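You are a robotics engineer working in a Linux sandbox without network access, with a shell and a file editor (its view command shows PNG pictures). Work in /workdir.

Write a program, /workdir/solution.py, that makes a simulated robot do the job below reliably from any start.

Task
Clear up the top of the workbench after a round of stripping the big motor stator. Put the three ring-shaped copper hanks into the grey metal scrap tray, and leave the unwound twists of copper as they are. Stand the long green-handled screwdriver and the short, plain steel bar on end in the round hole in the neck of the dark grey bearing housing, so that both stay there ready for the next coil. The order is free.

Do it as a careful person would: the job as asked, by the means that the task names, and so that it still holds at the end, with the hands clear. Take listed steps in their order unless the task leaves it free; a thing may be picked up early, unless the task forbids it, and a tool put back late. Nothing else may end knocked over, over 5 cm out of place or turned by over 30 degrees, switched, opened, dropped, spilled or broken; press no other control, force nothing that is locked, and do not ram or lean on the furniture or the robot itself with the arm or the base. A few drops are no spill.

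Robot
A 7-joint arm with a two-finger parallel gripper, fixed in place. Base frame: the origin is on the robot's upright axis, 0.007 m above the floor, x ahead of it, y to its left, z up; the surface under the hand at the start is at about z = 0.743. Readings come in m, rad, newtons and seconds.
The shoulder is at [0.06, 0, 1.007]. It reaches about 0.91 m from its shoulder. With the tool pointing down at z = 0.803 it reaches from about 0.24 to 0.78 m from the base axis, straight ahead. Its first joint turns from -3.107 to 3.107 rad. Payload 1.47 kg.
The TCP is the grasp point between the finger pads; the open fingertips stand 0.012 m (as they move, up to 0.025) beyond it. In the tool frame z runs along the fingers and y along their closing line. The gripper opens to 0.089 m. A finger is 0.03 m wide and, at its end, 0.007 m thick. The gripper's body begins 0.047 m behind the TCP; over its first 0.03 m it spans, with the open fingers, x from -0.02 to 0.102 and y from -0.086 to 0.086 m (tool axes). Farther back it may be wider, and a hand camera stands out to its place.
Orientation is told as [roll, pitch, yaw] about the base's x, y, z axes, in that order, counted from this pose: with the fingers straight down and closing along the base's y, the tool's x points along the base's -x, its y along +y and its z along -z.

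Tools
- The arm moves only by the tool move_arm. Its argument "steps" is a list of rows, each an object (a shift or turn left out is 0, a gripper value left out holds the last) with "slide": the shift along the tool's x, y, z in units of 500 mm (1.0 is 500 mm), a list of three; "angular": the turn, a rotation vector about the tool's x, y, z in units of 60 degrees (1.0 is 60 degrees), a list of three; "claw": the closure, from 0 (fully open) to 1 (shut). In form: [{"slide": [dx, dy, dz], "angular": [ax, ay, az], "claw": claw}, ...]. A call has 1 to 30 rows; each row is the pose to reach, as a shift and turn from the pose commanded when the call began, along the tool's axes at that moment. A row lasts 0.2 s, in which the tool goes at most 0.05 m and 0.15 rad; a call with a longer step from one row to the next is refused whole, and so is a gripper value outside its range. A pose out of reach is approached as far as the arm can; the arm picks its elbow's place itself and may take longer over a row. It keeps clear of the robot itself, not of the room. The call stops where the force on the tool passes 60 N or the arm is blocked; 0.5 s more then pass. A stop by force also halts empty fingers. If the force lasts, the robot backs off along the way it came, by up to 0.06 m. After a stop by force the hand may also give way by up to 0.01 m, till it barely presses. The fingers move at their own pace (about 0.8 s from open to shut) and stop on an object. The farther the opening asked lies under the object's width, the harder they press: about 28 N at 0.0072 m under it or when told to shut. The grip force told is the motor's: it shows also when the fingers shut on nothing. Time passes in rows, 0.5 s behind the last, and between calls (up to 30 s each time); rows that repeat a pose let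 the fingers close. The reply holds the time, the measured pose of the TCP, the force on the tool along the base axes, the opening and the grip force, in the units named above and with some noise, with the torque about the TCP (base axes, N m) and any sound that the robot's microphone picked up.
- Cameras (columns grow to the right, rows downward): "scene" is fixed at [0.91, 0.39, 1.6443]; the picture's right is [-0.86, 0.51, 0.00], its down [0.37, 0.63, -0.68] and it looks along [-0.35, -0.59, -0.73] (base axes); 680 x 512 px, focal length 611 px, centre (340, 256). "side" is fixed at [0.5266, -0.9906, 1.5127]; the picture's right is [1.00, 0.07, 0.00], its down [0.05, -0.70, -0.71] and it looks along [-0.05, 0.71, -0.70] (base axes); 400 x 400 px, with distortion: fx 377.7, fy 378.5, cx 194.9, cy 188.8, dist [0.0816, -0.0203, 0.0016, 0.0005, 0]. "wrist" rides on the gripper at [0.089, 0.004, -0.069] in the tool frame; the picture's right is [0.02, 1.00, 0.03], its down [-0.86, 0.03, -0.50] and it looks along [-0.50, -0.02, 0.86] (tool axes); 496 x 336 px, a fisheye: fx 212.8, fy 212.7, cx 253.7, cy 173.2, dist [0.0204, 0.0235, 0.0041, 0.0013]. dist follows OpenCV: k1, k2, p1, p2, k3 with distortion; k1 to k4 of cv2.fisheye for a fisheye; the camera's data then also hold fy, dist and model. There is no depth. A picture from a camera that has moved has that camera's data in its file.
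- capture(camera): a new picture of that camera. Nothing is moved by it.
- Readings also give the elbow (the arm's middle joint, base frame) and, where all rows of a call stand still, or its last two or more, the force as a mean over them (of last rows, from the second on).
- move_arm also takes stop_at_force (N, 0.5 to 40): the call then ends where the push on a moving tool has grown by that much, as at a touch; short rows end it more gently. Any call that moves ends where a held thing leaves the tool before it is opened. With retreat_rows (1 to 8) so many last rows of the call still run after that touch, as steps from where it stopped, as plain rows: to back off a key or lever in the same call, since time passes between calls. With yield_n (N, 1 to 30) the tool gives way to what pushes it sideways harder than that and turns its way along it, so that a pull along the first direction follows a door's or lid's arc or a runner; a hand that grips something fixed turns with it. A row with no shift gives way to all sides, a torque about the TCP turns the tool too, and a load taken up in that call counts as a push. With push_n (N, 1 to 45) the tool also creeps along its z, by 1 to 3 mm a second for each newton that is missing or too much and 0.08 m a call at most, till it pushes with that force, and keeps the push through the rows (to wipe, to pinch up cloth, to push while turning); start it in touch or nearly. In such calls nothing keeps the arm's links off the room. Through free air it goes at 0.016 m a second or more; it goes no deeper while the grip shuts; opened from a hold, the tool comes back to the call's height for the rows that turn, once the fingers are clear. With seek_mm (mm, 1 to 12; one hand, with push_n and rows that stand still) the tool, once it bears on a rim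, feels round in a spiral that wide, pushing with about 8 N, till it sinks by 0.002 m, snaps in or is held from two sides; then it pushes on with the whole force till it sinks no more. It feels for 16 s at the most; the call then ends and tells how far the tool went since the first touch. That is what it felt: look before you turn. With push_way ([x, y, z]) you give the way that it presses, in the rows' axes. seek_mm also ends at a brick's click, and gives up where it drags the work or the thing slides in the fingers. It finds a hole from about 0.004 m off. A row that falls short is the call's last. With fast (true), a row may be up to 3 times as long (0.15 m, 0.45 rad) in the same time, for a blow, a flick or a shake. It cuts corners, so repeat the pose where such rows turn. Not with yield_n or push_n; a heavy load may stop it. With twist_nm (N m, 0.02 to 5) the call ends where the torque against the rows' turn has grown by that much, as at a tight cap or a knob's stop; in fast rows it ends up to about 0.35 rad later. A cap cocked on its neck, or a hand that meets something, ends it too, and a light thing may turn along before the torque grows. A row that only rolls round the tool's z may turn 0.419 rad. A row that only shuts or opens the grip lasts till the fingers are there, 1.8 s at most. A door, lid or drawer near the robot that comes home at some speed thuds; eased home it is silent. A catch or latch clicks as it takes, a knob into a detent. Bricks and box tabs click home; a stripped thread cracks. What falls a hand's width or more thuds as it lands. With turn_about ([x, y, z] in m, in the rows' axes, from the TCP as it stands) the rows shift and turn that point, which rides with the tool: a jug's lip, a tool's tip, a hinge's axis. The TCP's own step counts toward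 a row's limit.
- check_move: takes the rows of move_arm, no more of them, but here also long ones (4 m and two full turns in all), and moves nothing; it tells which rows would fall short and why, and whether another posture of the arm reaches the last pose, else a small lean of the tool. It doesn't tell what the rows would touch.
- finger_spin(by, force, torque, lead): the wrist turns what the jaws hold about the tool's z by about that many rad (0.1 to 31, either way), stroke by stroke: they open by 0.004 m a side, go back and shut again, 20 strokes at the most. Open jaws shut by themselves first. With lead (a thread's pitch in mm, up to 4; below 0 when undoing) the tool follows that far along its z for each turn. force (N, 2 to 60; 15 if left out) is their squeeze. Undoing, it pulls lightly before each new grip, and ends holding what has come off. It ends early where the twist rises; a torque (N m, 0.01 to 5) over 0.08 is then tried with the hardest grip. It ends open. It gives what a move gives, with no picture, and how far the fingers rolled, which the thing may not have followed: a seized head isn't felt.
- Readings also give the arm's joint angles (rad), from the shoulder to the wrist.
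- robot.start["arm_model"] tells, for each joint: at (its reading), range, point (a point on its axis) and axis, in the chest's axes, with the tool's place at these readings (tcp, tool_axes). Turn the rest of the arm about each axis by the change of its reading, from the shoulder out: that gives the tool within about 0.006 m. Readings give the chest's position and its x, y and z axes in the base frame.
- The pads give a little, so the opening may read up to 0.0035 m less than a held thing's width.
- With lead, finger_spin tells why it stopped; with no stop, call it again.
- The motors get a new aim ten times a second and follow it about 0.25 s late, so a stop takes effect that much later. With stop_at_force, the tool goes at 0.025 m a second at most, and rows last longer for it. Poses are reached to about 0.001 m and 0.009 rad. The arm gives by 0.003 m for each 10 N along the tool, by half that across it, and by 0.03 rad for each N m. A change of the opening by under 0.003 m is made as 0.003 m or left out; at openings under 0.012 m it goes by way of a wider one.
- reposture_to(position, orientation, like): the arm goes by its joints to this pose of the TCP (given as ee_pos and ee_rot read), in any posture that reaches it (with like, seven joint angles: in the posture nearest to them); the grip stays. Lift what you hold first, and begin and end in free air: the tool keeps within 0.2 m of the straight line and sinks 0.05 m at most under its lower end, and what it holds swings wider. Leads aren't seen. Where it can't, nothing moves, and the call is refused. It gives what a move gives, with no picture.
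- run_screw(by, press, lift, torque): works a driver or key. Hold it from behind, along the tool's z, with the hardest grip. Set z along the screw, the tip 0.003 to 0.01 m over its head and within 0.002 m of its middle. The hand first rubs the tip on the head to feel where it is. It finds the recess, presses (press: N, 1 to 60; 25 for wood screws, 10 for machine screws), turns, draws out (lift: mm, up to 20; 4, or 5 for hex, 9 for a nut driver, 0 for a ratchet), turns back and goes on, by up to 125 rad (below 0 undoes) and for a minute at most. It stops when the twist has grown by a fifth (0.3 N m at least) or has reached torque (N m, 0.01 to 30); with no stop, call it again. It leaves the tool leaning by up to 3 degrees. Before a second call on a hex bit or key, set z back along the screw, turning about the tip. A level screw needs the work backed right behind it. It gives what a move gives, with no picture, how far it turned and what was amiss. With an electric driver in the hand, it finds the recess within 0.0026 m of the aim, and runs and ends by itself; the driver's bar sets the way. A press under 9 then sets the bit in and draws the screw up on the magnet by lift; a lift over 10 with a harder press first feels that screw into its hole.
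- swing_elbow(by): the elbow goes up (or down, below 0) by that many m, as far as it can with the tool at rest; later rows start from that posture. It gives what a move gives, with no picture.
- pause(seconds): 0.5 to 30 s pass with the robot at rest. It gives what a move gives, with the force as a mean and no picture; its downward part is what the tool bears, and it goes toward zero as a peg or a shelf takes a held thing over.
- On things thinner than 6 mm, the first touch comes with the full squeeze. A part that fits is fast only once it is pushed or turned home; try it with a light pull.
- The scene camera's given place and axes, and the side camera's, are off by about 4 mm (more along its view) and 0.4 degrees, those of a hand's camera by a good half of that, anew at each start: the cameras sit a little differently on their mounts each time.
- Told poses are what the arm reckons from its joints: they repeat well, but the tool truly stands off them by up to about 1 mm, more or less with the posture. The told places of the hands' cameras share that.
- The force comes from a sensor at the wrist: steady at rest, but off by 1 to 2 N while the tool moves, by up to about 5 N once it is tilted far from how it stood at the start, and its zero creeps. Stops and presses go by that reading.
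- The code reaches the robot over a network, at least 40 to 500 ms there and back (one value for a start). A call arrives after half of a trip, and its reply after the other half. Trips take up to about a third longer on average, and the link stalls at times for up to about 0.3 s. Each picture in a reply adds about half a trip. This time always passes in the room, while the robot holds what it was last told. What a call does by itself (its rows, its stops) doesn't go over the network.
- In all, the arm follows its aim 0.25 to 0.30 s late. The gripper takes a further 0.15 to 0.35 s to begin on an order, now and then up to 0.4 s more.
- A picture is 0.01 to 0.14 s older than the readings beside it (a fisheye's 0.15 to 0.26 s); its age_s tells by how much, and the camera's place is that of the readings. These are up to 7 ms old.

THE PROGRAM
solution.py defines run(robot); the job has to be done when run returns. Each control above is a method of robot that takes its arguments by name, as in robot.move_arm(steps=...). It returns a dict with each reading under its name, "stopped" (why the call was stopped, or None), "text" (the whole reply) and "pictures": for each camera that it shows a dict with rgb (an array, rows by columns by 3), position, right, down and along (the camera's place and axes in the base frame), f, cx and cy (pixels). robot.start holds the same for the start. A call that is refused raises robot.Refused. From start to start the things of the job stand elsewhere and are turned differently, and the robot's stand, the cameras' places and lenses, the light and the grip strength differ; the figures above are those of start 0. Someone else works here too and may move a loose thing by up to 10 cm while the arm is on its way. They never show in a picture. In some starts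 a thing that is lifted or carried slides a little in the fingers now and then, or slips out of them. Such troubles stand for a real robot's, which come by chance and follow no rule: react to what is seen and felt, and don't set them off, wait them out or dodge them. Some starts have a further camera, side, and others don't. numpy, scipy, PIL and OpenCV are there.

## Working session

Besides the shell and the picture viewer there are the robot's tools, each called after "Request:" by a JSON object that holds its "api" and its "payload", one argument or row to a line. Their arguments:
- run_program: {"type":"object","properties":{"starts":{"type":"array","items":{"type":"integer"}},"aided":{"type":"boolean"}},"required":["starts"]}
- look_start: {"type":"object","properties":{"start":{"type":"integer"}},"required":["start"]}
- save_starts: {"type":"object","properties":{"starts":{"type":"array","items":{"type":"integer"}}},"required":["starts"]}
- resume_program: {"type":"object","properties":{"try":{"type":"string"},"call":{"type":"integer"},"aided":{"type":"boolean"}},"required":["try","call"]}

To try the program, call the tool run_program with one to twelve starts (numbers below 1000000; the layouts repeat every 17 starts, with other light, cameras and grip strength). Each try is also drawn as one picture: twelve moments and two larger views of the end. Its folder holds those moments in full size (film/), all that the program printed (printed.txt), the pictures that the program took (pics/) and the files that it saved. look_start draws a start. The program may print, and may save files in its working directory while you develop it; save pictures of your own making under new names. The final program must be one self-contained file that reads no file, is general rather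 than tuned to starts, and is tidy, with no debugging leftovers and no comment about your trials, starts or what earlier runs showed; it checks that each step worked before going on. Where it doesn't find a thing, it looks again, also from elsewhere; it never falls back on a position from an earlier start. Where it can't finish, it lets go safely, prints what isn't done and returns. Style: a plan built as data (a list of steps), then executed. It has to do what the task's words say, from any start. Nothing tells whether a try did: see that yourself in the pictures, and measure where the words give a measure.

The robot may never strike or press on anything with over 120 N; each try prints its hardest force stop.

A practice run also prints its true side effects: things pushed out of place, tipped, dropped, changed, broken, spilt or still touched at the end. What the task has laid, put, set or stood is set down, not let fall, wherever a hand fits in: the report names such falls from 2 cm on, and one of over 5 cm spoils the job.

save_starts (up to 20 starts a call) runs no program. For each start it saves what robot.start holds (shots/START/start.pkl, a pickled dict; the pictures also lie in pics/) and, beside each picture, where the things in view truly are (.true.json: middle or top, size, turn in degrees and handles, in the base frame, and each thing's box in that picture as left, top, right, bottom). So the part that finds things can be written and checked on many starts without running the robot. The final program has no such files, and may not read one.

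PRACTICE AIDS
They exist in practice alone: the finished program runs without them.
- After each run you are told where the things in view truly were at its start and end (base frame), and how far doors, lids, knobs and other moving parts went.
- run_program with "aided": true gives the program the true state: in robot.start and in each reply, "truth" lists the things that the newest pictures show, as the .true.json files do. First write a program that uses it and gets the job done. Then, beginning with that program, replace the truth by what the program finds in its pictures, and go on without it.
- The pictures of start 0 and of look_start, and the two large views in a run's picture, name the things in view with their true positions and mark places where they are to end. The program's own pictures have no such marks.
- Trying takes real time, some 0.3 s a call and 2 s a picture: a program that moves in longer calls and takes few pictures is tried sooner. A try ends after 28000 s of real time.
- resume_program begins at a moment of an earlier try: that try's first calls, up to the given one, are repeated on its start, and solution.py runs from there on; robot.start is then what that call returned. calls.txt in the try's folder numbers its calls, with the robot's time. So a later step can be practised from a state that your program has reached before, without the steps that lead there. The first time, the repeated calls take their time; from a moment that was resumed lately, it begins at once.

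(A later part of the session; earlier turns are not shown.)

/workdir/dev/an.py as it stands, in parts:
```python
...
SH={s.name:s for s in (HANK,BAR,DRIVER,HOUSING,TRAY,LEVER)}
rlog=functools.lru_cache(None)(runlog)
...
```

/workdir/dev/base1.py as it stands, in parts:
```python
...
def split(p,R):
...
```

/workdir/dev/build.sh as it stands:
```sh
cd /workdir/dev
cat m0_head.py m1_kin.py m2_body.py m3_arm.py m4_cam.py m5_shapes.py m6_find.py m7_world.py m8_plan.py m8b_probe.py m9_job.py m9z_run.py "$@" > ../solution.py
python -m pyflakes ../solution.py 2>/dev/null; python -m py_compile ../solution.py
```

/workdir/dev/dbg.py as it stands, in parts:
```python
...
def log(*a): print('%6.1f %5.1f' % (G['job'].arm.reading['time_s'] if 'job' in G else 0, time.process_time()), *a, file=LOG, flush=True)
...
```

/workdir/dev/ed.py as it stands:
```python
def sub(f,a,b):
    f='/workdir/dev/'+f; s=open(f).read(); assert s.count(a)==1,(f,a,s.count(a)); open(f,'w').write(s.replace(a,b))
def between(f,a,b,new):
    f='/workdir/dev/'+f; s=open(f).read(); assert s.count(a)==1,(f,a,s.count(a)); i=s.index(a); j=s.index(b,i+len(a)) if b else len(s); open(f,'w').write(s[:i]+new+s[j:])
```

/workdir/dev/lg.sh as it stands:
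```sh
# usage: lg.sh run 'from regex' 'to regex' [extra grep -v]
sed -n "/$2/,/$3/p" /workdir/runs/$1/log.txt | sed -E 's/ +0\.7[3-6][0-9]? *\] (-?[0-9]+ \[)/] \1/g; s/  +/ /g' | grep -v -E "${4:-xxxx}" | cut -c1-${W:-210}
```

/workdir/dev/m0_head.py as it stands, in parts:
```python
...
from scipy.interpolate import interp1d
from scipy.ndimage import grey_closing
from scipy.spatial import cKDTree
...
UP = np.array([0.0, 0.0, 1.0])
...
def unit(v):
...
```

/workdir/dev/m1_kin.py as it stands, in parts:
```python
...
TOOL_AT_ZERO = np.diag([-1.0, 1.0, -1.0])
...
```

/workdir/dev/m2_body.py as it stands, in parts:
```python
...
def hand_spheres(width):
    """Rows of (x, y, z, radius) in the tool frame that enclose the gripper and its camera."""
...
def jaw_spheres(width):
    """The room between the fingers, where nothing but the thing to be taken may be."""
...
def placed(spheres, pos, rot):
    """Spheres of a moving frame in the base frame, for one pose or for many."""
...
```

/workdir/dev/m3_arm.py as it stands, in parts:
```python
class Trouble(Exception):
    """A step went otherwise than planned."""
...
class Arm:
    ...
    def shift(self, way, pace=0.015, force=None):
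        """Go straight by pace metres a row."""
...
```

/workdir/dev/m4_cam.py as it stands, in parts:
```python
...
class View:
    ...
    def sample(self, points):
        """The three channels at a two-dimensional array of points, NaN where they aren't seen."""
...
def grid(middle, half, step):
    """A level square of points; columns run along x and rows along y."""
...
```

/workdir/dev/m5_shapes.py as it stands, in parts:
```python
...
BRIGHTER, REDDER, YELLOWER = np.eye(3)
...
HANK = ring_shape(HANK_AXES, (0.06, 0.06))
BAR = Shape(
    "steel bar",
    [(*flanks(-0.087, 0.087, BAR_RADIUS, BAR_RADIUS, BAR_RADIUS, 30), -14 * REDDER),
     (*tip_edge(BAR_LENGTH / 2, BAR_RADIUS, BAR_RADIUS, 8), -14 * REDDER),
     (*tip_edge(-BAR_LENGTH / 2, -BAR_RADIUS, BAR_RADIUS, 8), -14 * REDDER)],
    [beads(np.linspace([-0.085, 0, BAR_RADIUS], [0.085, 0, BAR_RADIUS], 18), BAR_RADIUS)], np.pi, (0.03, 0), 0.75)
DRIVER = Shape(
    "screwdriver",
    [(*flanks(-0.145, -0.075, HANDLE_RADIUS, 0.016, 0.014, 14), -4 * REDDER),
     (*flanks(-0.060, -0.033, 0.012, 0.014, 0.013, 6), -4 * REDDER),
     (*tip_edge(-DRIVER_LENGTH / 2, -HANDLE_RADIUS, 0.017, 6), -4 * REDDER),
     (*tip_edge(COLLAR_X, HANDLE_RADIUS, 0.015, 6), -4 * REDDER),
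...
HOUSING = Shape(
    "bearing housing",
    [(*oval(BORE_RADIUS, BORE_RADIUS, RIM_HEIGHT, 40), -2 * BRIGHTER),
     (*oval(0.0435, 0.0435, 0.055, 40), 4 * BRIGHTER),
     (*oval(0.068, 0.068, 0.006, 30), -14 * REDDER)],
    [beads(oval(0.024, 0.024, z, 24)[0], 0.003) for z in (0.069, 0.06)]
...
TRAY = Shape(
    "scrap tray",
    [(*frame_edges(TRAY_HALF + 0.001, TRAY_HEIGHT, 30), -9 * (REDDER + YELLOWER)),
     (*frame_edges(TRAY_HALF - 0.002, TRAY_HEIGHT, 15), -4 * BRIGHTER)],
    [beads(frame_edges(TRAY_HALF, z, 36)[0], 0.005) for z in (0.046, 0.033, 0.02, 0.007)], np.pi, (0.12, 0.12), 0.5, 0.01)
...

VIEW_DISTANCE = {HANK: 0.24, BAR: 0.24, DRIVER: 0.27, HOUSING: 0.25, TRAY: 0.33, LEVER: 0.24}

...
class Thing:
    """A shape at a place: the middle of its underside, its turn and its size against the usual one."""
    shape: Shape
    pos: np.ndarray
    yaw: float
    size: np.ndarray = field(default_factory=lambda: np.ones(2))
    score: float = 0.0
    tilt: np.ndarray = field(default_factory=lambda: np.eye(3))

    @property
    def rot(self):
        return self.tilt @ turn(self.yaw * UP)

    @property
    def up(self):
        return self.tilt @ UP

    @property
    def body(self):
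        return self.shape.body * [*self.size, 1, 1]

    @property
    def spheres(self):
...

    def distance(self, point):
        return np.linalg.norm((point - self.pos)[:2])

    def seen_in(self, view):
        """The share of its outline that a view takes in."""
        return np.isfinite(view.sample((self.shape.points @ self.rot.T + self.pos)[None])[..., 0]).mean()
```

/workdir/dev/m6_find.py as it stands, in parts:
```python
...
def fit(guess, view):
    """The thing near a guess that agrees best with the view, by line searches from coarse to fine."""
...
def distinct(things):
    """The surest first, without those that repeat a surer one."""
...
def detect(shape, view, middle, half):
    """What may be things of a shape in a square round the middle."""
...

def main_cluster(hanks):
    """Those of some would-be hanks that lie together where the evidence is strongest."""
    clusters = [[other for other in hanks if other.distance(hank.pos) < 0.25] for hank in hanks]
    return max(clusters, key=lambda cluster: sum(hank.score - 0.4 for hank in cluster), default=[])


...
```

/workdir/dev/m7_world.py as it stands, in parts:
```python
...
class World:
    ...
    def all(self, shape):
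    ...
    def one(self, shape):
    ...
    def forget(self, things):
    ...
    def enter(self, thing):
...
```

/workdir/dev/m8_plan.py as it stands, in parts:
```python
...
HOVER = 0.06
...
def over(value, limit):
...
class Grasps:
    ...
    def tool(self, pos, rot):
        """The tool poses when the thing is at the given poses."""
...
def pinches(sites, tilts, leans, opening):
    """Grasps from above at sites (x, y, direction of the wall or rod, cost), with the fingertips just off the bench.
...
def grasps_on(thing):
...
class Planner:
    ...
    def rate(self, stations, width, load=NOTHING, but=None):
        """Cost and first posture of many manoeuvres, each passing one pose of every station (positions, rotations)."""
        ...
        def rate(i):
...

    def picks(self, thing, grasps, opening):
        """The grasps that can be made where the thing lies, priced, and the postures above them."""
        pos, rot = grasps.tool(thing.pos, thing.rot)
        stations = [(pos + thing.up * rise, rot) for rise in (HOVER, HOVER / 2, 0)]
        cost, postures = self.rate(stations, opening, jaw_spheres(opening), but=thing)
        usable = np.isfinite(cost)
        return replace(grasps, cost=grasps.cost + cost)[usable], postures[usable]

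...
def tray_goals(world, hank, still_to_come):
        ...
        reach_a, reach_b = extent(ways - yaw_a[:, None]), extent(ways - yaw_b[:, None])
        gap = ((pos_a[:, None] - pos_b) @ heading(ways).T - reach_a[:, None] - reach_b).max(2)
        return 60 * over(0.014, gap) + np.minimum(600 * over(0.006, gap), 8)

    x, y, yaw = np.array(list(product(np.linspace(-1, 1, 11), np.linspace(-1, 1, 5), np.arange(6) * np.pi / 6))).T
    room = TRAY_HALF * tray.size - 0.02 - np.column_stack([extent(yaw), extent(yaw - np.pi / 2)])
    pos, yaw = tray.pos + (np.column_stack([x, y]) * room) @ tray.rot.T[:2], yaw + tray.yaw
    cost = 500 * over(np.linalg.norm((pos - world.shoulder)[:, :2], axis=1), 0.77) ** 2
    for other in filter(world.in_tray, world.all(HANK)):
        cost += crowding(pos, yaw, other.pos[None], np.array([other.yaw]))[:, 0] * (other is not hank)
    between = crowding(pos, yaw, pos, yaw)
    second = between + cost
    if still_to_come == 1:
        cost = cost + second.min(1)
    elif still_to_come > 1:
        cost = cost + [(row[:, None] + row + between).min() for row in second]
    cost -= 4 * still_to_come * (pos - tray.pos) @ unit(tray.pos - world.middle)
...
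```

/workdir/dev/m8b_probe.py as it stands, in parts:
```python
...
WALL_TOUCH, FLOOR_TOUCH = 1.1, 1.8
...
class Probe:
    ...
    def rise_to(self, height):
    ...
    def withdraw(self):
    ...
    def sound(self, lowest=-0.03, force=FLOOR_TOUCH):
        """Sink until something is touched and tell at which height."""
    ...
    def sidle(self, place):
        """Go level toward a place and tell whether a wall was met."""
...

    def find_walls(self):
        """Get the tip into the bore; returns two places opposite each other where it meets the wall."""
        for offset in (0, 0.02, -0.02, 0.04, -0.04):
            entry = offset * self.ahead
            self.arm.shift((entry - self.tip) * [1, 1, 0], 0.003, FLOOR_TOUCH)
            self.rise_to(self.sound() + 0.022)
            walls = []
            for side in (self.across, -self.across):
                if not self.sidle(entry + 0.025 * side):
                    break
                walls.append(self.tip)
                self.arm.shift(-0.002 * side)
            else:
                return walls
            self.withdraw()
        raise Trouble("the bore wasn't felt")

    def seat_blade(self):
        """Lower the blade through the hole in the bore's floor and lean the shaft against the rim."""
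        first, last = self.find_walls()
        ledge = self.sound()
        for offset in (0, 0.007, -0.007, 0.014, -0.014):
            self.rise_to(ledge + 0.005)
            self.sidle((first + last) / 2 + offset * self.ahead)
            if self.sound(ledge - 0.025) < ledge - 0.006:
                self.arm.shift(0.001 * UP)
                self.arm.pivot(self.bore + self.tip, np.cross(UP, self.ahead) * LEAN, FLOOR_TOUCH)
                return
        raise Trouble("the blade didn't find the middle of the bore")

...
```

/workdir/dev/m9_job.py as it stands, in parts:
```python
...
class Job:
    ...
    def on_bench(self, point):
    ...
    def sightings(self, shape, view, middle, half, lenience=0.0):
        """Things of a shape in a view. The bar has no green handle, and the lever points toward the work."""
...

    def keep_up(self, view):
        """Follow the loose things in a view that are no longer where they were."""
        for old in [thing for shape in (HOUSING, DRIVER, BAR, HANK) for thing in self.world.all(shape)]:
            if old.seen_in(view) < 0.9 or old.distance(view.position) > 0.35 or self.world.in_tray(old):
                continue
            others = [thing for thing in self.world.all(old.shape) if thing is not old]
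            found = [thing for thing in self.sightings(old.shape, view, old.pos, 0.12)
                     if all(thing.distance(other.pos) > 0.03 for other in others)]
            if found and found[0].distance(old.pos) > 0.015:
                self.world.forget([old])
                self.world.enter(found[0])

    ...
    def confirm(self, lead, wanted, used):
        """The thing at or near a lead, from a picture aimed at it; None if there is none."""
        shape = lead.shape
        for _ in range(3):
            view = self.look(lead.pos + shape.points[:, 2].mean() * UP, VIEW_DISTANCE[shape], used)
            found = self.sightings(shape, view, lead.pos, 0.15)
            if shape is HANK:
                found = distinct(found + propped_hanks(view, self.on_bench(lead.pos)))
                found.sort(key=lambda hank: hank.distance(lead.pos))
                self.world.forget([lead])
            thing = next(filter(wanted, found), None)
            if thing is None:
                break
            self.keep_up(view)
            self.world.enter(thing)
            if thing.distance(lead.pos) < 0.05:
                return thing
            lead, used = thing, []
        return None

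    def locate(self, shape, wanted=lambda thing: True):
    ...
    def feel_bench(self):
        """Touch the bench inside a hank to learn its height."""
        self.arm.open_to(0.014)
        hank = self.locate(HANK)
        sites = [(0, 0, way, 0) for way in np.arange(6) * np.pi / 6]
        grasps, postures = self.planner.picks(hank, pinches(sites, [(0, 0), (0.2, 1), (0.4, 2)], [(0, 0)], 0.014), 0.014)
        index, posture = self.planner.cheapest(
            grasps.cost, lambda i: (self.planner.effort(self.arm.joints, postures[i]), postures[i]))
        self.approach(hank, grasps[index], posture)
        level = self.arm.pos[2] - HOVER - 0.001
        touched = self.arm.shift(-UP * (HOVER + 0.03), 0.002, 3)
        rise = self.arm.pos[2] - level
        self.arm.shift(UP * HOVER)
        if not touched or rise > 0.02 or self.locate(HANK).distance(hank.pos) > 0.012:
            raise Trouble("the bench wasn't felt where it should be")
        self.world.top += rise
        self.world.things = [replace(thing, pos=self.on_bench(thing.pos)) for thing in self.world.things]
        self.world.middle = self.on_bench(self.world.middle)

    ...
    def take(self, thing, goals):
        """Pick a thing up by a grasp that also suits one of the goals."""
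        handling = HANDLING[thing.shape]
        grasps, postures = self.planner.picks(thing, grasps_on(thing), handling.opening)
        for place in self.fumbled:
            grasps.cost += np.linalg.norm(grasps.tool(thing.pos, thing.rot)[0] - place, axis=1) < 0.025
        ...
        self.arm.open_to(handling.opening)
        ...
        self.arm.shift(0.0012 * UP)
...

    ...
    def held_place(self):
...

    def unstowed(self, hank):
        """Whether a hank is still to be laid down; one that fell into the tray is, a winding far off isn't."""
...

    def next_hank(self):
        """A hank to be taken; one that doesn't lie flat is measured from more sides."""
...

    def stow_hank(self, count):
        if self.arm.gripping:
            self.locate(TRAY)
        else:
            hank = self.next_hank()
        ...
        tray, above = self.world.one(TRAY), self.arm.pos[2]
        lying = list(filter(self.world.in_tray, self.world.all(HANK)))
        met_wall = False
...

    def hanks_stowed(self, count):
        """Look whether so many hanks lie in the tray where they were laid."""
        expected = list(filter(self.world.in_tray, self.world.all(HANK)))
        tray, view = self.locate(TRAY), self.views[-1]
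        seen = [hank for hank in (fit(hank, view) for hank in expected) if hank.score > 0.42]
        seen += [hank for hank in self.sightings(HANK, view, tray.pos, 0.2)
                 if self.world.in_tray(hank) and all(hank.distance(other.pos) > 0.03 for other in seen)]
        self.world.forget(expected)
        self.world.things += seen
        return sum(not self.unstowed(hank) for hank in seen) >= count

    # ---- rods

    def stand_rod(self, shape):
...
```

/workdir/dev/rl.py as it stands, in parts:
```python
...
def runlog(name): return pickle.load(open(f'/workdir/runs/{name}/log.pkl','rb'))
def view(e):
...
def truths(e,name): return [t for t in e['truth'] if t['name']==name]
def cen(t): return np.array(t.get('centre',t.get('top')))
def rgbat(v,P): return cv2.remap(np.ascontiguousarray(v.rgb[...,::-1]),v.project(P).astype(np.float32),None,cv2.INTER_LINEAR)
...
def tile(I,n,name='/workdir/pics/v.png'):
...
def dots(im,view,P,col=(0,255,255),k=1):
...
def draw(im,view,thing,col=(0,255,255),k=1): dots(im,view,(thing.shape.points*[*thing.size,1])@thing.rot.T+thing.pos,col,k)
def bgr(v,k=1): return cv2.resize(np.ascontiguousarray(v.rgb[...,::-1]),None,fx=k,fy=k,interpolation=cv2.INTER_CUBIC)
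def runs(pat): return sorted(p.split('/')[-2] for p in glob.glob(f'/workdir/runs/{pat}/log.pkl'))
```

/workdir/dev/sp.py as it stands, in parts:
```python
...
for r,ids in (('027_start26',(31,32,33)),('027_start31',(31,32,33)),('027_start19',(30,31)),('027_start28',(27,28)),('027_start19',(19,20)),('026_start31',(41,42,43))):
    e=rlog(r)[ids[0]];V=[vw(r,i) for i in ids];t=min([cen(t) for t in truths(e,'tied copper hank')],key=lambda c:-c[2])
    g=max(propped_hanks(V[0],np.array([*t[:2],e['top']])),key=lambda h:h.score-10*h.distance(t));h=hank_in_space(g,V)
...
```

```bash
cd /workdir/dev; cat > /tmp/a.py <<'E'
import sys; sys.path.insert(0,'/workdir/dev')
from an import *
I=[]
for r,i in (('031_start205',22),('031_start205',18),('025_start18',28),('025_start31',23),('029_start28',10),('031_start212',12)):
    e=rlog(r)[i];v=view(e);c=cen(truths(e,'copper scrap tray')[0]);c[2]=e['top']
    t=detect(TRAY,v,c,.15)[0];im=bgr(v,1);draw(im,v,t);I.append(im);print(t.size,t.score,truths(e,'copper scrap tray')[0]['size'])
tile(I,3)
E
python /tmp/a.py
```

```text
[0.936 1.003] 0.7402226577984906 [0.321, 0.229]
[1.018 1.003] 0.7997928409807966 [0.321, 0.229]
[1.012 1.003] 0.5736831358549166 [0.321, 0.229]
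[0.929 0.978] 0.5250123151199151 [0.325, 0.221]
[0.993 1.119] 0.7418984991751797 [0.316, 0.256]
[1.078 0.997] 0.6318668864609396 [0.332, 0.23]
```

View /workdir/pics/v.png

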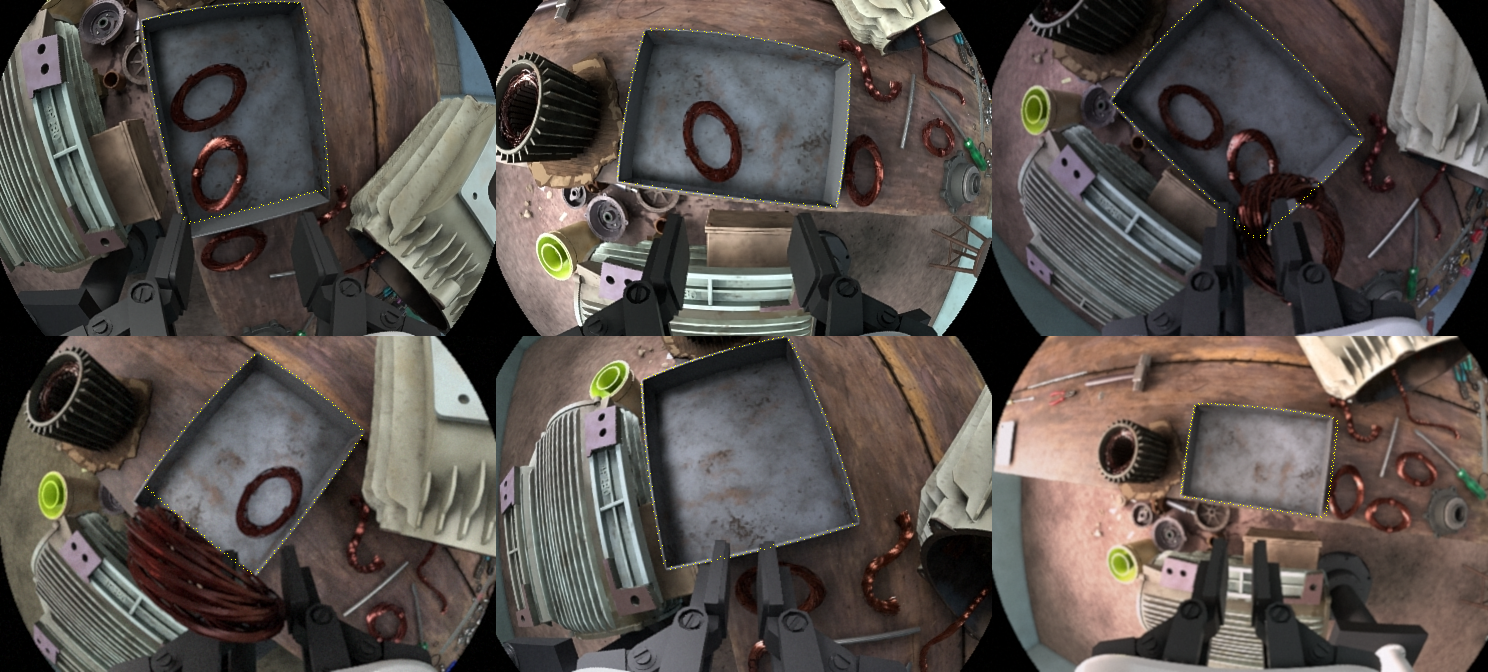

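```bash
cd /workdir/runs; for r in 031_start204 031_start206 031_start212; do echo == $r; grep -v -E 'sightings|confirm' $r/log.txt | grep -B7 -A3 "take .*didn't close" | grep -v -E 'travel|0.054 0.05' | sed -E 's/  +/ /g' | cut -c1-170; done; cd ../dev; W=150 sh lg.sh 031_start206 'STEP the screwdriver standing' 'END' 'sightings|PICT|travel' | head -50
```

```text
== 031_start204
 129.3 15.6 next_hank [] -> <hank [ 0.511 -0.289 0.744] 36 [1.042 1.035] 0.91>
 136.0 16.3 PICTURE 17 wrist
 139.9 16.3 lower [0.0600 0.0060 3 [0. 0. 1.]] -> 0.0213
 143.1 16.4 open_to 0 0.0 [0.7, -0.4, 2.6] 
 146.4 16.4 take [<hank [ 0.511 -0.289 0.744] 36 [1.042 1.035] 0.91> .] RAISED Trouble("the fingers didn't close on the hank")
 149.9 16.4 PICTURE 18 wrist
 149.9 16.8 next_hank [] -> <hank [ 0.538 -0.255 0.744] 36 [1.033 1.028] 0.91>
== 031_start206
 76.0 14.1 next_hank [] -> <hank [ 0.671 -0.293 0.744] 113 [0.948 0.981] 0.96>
 84.6 14.8 PICTURE 14 wrist
 88.3 14.8 lower [0.0600 0.0060 3 [0. 0. 1.]] -> 0.0193
 91.1 14.8 open_to 0 0.0 [-0.2, 0.7, 0.0] 
 94.4 14.9 take [<hank [ 0.671 -0.293 0.744] 113 [0.948 0.981] 0.96> .] RAISED Trouble("the fingers didn't close on the hank")
 97.8 14.9 PICTURE 15 wrist
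 97.8 15.4 next_hank [] -> <hank [ 0.678 -0.322 0.744] 106 [0.971 0.976] 0.92>
--
 138.5 17.7 next_hank [] -> <hank [ 0.576 -0.506 0.744] 47 [0.944 0.99 ] 0.88>
 145.7 18.4 PICTURE 19 wrist
 149.7 18.4 lower [0.0600 0.0060 3 [0. 0. 1.]] -> 0.0139
 152.7 18.4 open_to 0 0.0 [-0.6, -0.2, 6.8] 
 156.6 18.4 take [<hank [ 0.576 -0.506 0.744] 47 [0.944 0.99 ] 0.88> .] RAISED Trouble("the fingers didn't close on the hank")
 160.2 18.5 PICTURE 20 wrist
 160.2 18.9 next_hank [] -> <hank [ 0.577 -0.504 0.744] 54 [0.942 0.989] 0.87>
== 031_start212
 312.8 23.7 next_hank [] -> <hank [0.666 0.279 0.746] 139 [1.028 1.044] 0.94>
 318.7 24.3 PICTURE 29 wrist
 323.0 24.3 lower [0.0600 0.0060 3 [0. 0. 1.]] -> 0.0155
 326.3 24.3 open_to 0 0.0 [-0.1, 0.0, 7.7] 
 330.4 24.3 take [<hank [0.666 0.279 0.746] 139 [1.028 1.044] 0.94> .] RAISED Trouble("the fingers didn't close on the hank")
 333.8 24.4 PICTURE 30 wrist
 333.8 24.7 next_hank [] -> <hank [0.675 0.274 0.746] 145 [1.039 1.032] 0.91>
 248.6 23.4 ==== STEP the screwdriver standing in the housing
 255.0 23.5 confirm [<bearing housing [ 0.428 -0.504] 0 [1. 1.] 0.89> . [[ 0.429 -0.502 1.041]]] -> <bearing housing [ 0.421 -0.505] 0 [1. 1.] 0.90>
 258.7 24.0 confirm [<screwdriver [ 0.515 -0.61] 17 [1.004 1. ] 0.97> . [[ 0.514 -0.608 1.026]]] -> <screwdriver [ 0.511 -0.612] 17 [0.999 1. ] 0.91>
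 261.6 24.5 open_to 0.034 0.0343 [-0.1, 0.5, 0.2] 
 272.1 24.5 lower [0.0600 0.0060 3 [0. 0. 1.]] -> -0.0018
 274.9 24.5 open_to 0 0.0082 [-0.1, -0.1, 0.6] 
 277.4 24.5 take [<screwdriver [ 0.511 -0.612] 17 [0.999 1. ] 0.91> .] -> None
 287.5 25.0 raise_elbow [] -> None
 299.2 25.0 sound [] -> 0.0087 tip [0.001 0. 0.009] [-0.4, 1.0, -0.2]
 305.0 25.0 sidle [[ 0.017 -0.019 0. ]] -> True tip [ 0.01 -0.012 0.03 ] [-1.0, 1.2, -1.9]
 311.0 25.0 sidle [[-0.017 0.019 -0. ]] -> True tip [-0.003 0.005 0.03 ] [-0.4, 0.9, -1.4]
 315.0 25.0 sound [] -> 0.0097 tip [-0.003 0.003 0.01 ] [-0.4, -0.5, -1.9]
 318.4 25.0 sidle [[ 0.004 -0.004 0.03 ]] -> False tip [ 0.004 -0.004 0.015] [-0.4, 0.7, -1.6]
 320.2 25.1 sound [-0.0153] -> 0.0086 tip [ 0.004 -0.003 0.009] [0.1, 0.8, 0.4]
 323.7 25.1 sidle [[-0.002 -0.008 0.03 ]] -> False tip [-0.002 -0.008 0.015] [-0.3, 0.7, -1.8]
 325.5 25.1 sound [-0.0153] -> 0.0086 tip [-0.001 -0.009 0.009] [-0.1, 1.0, 0.4]
 329.9 25.1 sidle [[0.009 0.001 0.03 ]] -> True tip [ 0.006 -0.002 0.014] [-1.1, 0.8, -1.5]
 331.6 25.1 sound [-0.0153] -> 0.0086 tip [ 0.005 -0.002 0.009] [-0.6, 0.9, 0.2]
 336.2 25.1 sidle [[-0.007 -0.013 0.03 ]] -> True tip [-0.002 -0.01 0.015] [0.1, 0.7, -1.7]
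 337.9 25.1 sound [-0.0153] -> 0.0088 tip [-0.002 -0.009 0.009] [0.0, 1.1, 0.0]
 342.3 25.1 sidle [[0.014 0.005 0.03 ]] -> True tip [ 0.006 -0.001 0.014] [-0.9, 0.9, -1.9]
 344.1 25.1 sound [-0.0153] -> 0.0086 tip [ 0.006 -0.002 0.009] [-1.2, 0.7, 0.3]
 355.5 25.2 confirm [<bearing housing [ 0.421 -0.505] 0 [1. 1.] 0.90> . [[ 0.422 -0.503 1.041]]] -> <bearing housing [ 0.423 -0.503] 0 [1. 1.] 0.57>
 374.4 25.2 sound [] -> 0.0174 tip [0. 0. 0.017] [-0.3, 0.4, -1.6]
 380.0 25.2 sidle [[ 0.024 -0.008 0. ]] -> True tip [ 0.014 -0.004 0.039] [-0.5, 1.1, -2.0]
 387.2 25.2 sidle [[-0.024 0.008 0. ]] -> True tip [-0.012 0.004 0.04 ] [-0.1, 1.0, -1.8]
 390.4 25.3 sound [] -> 0.0281 tip [-0.01 0.003 0.028] [-0.2, 1.2, 0.1]
 394.4 25.3 sidle [[ 0.001 -0. 0.039]] -> False tip [ 0.001 -0. 0.033] [-0.7, 1.2, -2.2]
 397.8 25.3 sound [0.0031] -> 0.0122 tip [ 0. -0. 0.012] [-0.3, 1.3, -0.1]
 403.2 25.3 pivot [[ 0.423 -0.504 0.757] [ 0.209 -0.07 0. ] 1.8000] -> False
 404.7 25.3 open_to 0.02 0.0197 [-0.2, 1.1, 0.0] 
 406.2 25.3 open_to 0.045 0.0445 [-0.4, 1.0, 0.1] 
 416.4 25.4 standing screwdriver 1.00 way 66 lean 160
 416.4 25.4 ==== END True
 481.6 26.9 ==== STEP the screwdriver standing in the housing
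 487.4 27.0 standing screwdriver 1.00 way 65 lean 158
 487.4 27.0 ==== END True
```

```bash
cd /workdir/dev; cat > /tmp/a.py <<'E'
import sys; sys.path.insert(0,'/workdir/dev')
from an import *
I=[]
for r,i in (('031_start204',17),('031_start206',14),('031_start206',19),('031_start212',29)):
    e=rlog(r)[i];v=view(e);p=np.array(e['o']['ee_pos']);R=Rotation.from_euler('xyz',e['o']['ee_rot']).as_matrix()@TOOL_AT_ZERO
    t=min([Thing(SH[n],a,b,c) for n,a,b,c in e['things'] if n=='hank'],key=lambda t:t.distance(p))
    print(r,i,t.pos,[min((cen(x) for x in truths(rlog(r)[k],'tied copper hank')),key=t.distance) for k in (i-1,i,i+1)],p,R[:,1],R[:,2])
    along,across=unit(R.T[:2]*[1,1,0])
    print('  seen %.2f'%t.seen_in(v),[('%.2f %.3f %.3f'%(f.score,(f.pos-t.pos)@along,(f.pos-t.pos)@across)) for f in (fit(replace(t,pos=t.pos+s*along),v) for s in (0,.035,-.035))],['%.2f %.3f'%(f.score,f.distance(t.pos)) for f in detect(HANK,v,t.pos,.1)[:3]])
    im=bgr(v,1);draw(im,v,t)
    for s in (1,-1): dots(im,v,np.array([p-UP*.06+R@[x,s*y,0.022] for x in np.linspace(-.015,.015,12) for y in (.027,.034)]),(0,255,0))
    I.append(im)
tile(I,2)
E
python /tmp/a.py
```

```text
031_start204 17 [ 0.511 -0.289  0.744] [array([ 0.513, -0.286,  0.755]), array([ 0.513, -0.286,  0.755]), array([ 0.539, -0.252,  0.755])] [ 0.538 -0.317  0.831] [-0.582  0.813  0.   ] [-0.278 -0.199 -0.94 ]
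  seen 0.82 ['0.70 -0.003 0.000', '0.23 0.034 0.004', '0.07 -0.037 0.004'] ['0.71 0.000', '0.62 0.119', '0.37 0.031']
031_start206 14 [ 0.671 -0.293  0.744] [array([ 0.674, -0.293,  0.754]), array([ 0.674, -0.293,  0.754]), array([ 0.679, -0.325,  0.754])] [ 0.632 -0.281  0.83 ] [-0.991 -0.137  0.004] [ 0.044 -0.341 -0.939]
  seen 0.85 ['0.76 -0.001 -0.004', '0.10 0.030 -0.019', '0.07 -0.034 -0.003'] ['0.80 0.147', '0.76 0.004', '0.33 0.112']
031_start206 19 [ 0.576 -0.506  0.744] [array([ 0.576, -0.51 ,  0.754]), array([ 0.576, -0.51 ,  0.754]), array([ 0.576, -0.507,  0.754])] [ 0.569 -0.466  0.829] [-0.534  0.846 -0.   ] [-0.167 -0.106 -0.98 ]
  seen 0.88 ['0.69 -0.001 -0.004', '0.20 0.039 -0.014', '0.11 -0.041 0.001'] ['0.71 0.004', '0.41 0.091', '0.34 0.080']
031_start212 29 [0.666 0.279 0.746] [array([0.663, 0.28 , 0.757]), array([0.663, 0.28 , 0.757]), array([0.671, 0.276, 0.757])] [0.718 0.248 0.833] [ 0.993 -0.119  0.005] [ 0.045  0.337 -0.94 ]
  seen 0.91 ['0.78 -0.001 0.000', '0.15 0.038 0.007', '0.81 0.002 -0.002'] ['0.80 0.002', '0.39 0.109']
```

View /workdir/pics/v.png

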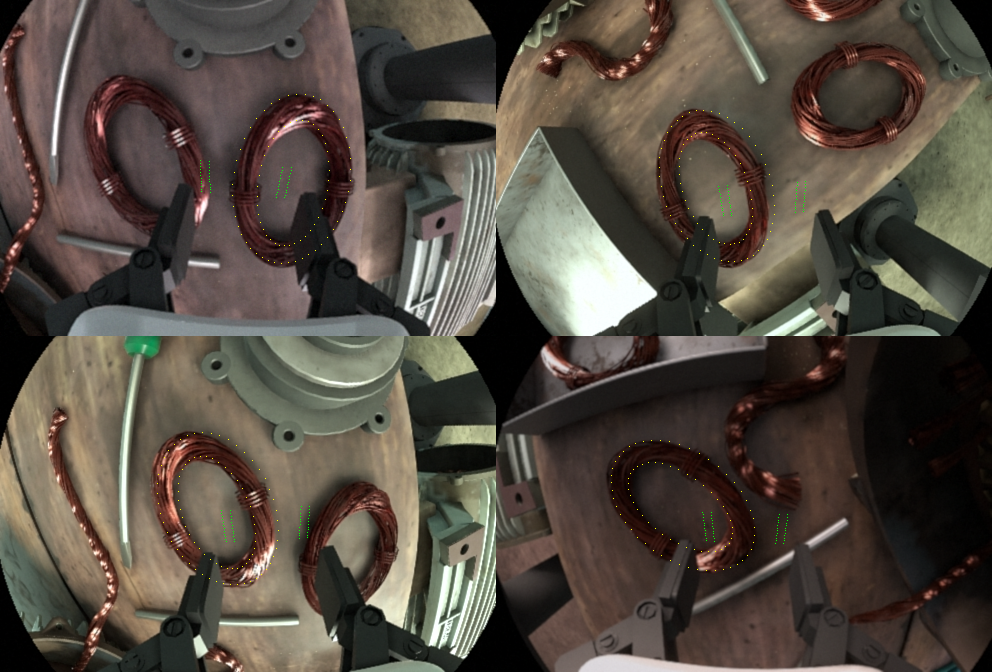

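```bash
cd /workdir/dev; cat > /tmp/e.py <<'E'
import sys; sys.path.insert(0,'/workdir/dev')
from ed import *
sub('m0_head.py','import grey_closing','import binary_opening, grey_closing')
sub('m6_find.py','''def main_cluster(hanks):''','''def stray_copper(view, thing):
    """Points round a thing where something else lies that is much redder than the ground."""
    ground = view.sample((thing.outline + 0.009 * thing.shape.normals @ thing.rot.T)[None]) @ REDDER
    plane = grid(thing.pos + 0.01 * UP, 0.14, 0.003)
    points = plane[binary_opening(view.sample(plane) @ REDDER > np.nanpercentile(ground, 30) + 0.2, iterations=1)]
    return points[cKDTree(thing.spheres[:, :3]).query(points)[0] > 0.016]


def main_cluster(hanks):''')
sub('m5_shapes.py','''    def distance(self, point):''','''    @property
    def outline(self):
        return (self.shape.points * [*self.size, 1]) @ self.rot.T + self.pos

    def distance(self, point):''')
sub('m5_shapes.py','view.sample((self.shape.points @ self.rot.T + self.pos)[None])','view.sample(self.outline[None])')
E
python /tmp/e.py; cat > sc.py <<'E'
from an import *
import re
I=[]
for r in [r for p in sys.argv[2:] for r in runs(p)]:
    L=runlog(r);pics=[]
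    for l in open(f'/workdir/runs/{r}/log.txt'):
        if 'PICTURE' in l: pics.append(int(l.split('PICTURE')[1].split()[0]))
        if ' take [' in l:
            n,x=re.findall(r'<([a-z ]+) (\[.*?)>',l)[0];a=list(map(float,re.findall(r'-?\d+\.?\d*',x)))
            t=Thing(SH[n],np.array(a[:3]),np.radians(a[3]),np.array(a[4:6]));v=view(L[pics[-2]])
            im=rgbat(v,grid(t.pos+.01*UP,.14,.0014));im=np.clip(im*1.4,0,255).astype(np.uint8)
            for p in stray_copper(v,t): im[tuple(np.clip(((p-t.pos)[1::-1]+.14)/.0014,0,200).astype(int))]=(0,255,0)
            I.append(im)
print(len(I));k=int(sys.argv[1]);tile(I[k:k+35],7)
E
python sc.py 0 '031_start20[4-9]' '031_start21[12]'
```

```text
52
```

View /workdir/pics/v.png

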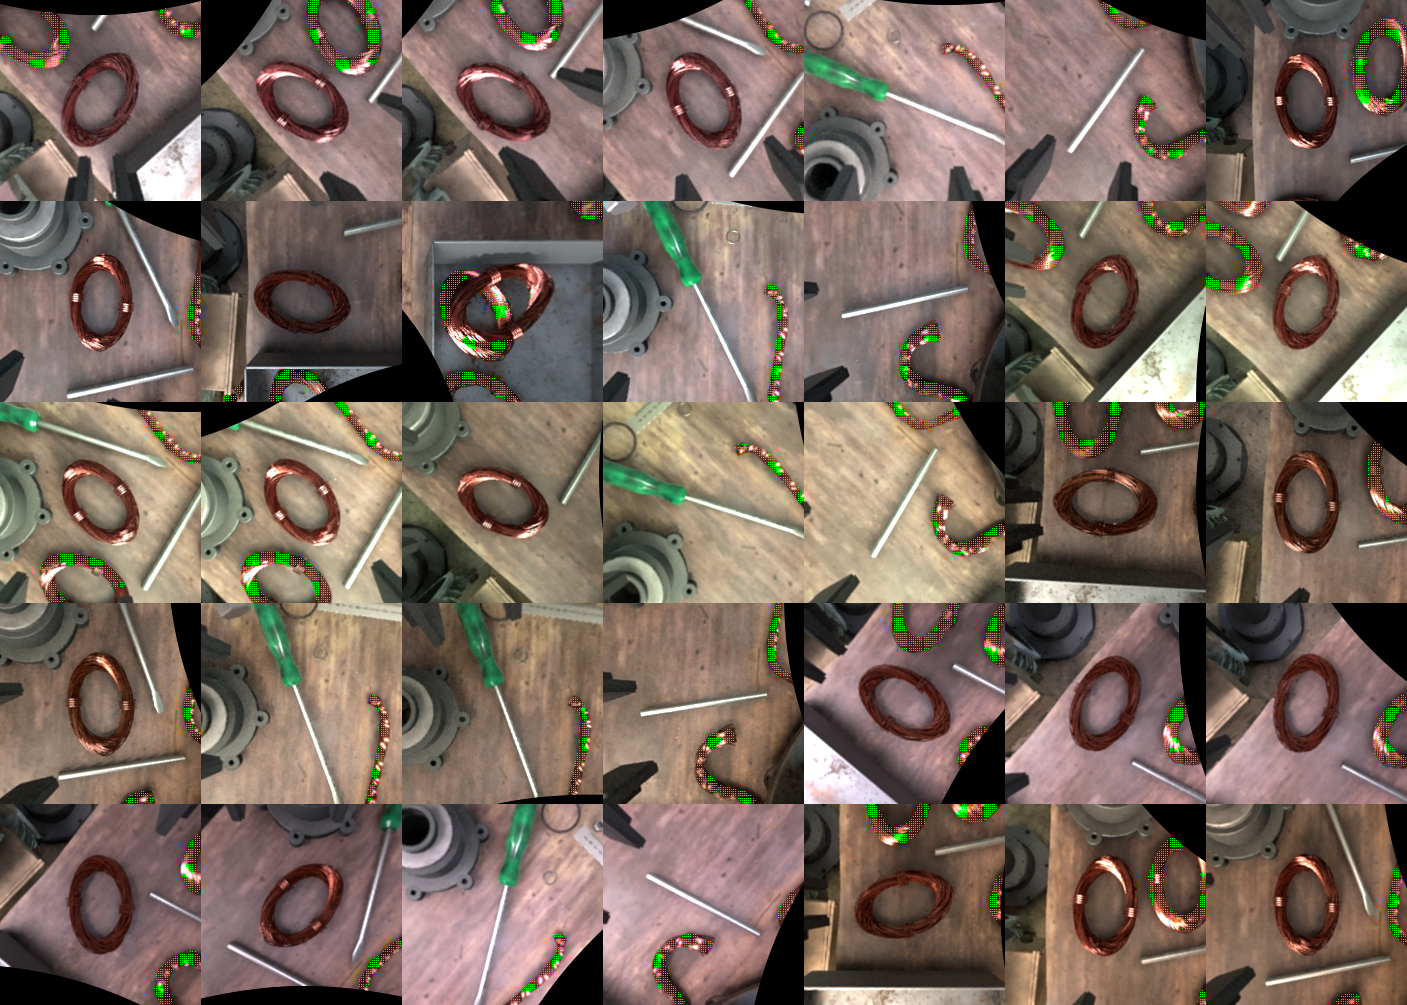

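```bash
cd /workdir/dev; cat > /tmp/e.py <<'E'
import sys; sys.path.insert(0,'/workdir/dev')
from ed import *
between('m6_find.py','def stray_copper','def main_cluster','''def stray_copper(view, thing):
    """Points round a thing where something else lies that is much redder than the ground."""
    ground = view.sample((thing.outline + 0.009 * thing.shape.normals @ thing.rot.T)[None]) @ REDDER
    plane = grid(0.01 * UP, 0.14, 0.003) @ thing.rot.T + thing.pos
    points = plane[binary_opening(view.sample(plane) @ REDDER > np.nanpercentile(ground, 30) + 0.2)]
    return points[cKDTree(thing.spheres[:, :3]).query(points)[0] > 0.016]


''')
between('m8_plan.py','    def picks(self','        usable =','''    def picks(self, thing, grasps, opening, view):
        """The grasps that can be made where the thing lies in a view, priced, and the postures above them."""
        pos, rot = grasps.tool(thing.pos, thing.rot)
        stations = [(pos + thing.up * rise, rot) for rise in (HOVER, HOVER / 2, 0)]
        cost, postures = self.rate(stations, opening, jaw_spheres(opening), but=thing)
        hand = placed(np.vstack([hand_spheres(opening), jaw_spheres(opening)]), pos, rot)
        gap = (cKDTree(stray_copper(view, thing)).query(hand[..., :3], distance_upper_bound=0.05)[0] - hand[..., 3]).min(1)
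        cost += 40 * over(0.015, gap) + 400 * over(0.004, gap)
''')
sub('m5_shapes.py','TRAY: 0.33','TRAY: 0.37')
between('m8b_probe.py','    def find_walls','        for offset in (0, 0.007, -0.007, 0.014','''    def find_walls(self):
        """Get the tip into the bore; returns two places opposite each other where it meets the wall and the floor."""
        for offset in (0, 0.02, -0.02, 0.04, -0.04):
            entry = offset * self.ahead
            self.arm.shift((entry - self.tip) * [1, 1, 0], 0.003, FLOOR_TOUCH)
            height, walls = self.sound() + 0.022, []
            for side in (self.across, -self.across):
                self.rise_to(height)
                if not self.sidle(entry + 0.025 * side):
                    break
                self.arm.shift(-0.002 * side)
                self.sound()
                walls.append(self.tip)
            else:
                return walls
            self.withdraw()
        raise Trouble("the bore wasn't felt")

    def seat_blade(self):
        """Lower the blade through the hole in the bore's floor and lean the shaft against the rim."""
        first, last = self.find_walls()
        ledge = max(first[2], last[2])
''')
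sub('m9_job.py','''            self.keep_up(view)
            self.world.enter(thing)
''','''            self.world.enter(thing)
            self.keep_up(view, thing)
''')
sub('m9_job.py','''    def keep_up(self, view):
        """Follow the loose things in a view that are no longer where they were."""
        for old in [thing for shape in (HOUSING, DRIVER, BAR, HANK) for thing in self.world.all(shape)]:
            if old.seen_in''','''    def keep_up(self, view, but):
        """Follow the other loose things in a view that are no longer where they were."""
        for old in [thing for shape in (HOUSING, DRIVER, BAR, HANK) for thing in self.world.all(shape) if thing is not but]:
            if old.seen_in''')
sub('m9_job.py','''        hank = self.locate(HANK)
        sites = [(0, 0, way, 0) for way in np.arange(6) * np.pi / 6]
        grasps, postures = self.planner.picks(hank, pinches(sites, [(0, 0), (0.2, 1), (0.4, 2)], [(0, 0)], 0.014), 0.014)
''','''        hank = self.locate(HANK)
        self.world.enter(hank := replace(hank, pos=self.on_bench(hank.pos)))
        pokes = pinches([(0, 0, way, 0) for way in np.arange(6) * np.pi / 6], [(0, 0), (0.2, 1), (0.4, 2)], [(0, 0)], 0.014)
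        grasps, postures = self.planner.picks(hank, pokes, 0.014, self.views[-1])
''')
sub('m9_job.py','grasps_on(thing), handling.opening)','grasps_on(thing), handling.opening, self.views[-1])')
between('m9_job.py','    def unstowed','    def next_hank','''    def stowed(self, hank):
        """Whether a hank lies where one was laid in the tray; one that merely fell in is to be laid anew."""
        return any(np.linalg.norm(hank.pos - place) < 0.025 for place in self.laid)

    def unstowed(self, hank):
        near = hank.distance(self.world.middle) < 0.4 or hank.distance(self.world.one(TRAY).pos) < 0.2
        return near and not self.stowed(hank)

    def look_at_tray(self):
        """Find the tray again; a view that hides part of its rim doesn't overrule a slightly different earlier one."""
        known, tray = self.world.all(TRAY), self.locate(TRAY)
        for old in known:
            if old.seen_in(self.views[-1]) < 0.92 and old.distance(tray.pos) < 0.025:
                self.world.enter(old)

''')
sub('m9_job.py','''            self.locate(TRAY)
        else:''','''            self.look_at_tray()
        else:''')
sub('m9_job.py','lying = list(filter(self.world.in_tray, self.world.all(HANK)))','lying = [hank for hank in self.world.all(HANK) if hank.distance(self.held_place().pos) < 0.18]')
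between('m9_job.py','    def hanks_stowed','    # ---- rods','''    def hanks_stowed(self, count):
        """Look whether so many hanks lie in the tray where they were laid, in sight or under another."""
        self.look_at_tray()
        view, expected = self.views[-1], list(filter(self.stowed, self.world.all(HANK)))
        seen = [hank for hank in (fit(hank, view) for hank in expected) if hank.score > 0.42]
        seen = distinct([*seen, *filter(self.world.in_tray, self.sightings(HANK, view, self.world.one(TRAY).pos, 0.2))])
        explained = [min(expected, key=lambda old: old.distance(hank.pos), default=None) for hank in seen]
        covered = [old for old in expected if old not in explained and any(old.distance(hank.pos) < 0.07 for hank in seen)]
        self.world.forget(expected + list(filter(self.world.in_tray, self.world.all(HANK))))
        self.world.things += seen + covered
        return sum(map(self.stowed, seen + covered)) >= count

''')
sub('m8_plan.py','for other in filter(world.in_tray, world.all(HANK)):','for other in world.all(HANK):')
E
python /tmp/e.py; sh build.sh dbg.py
```

```text
(no output)
```

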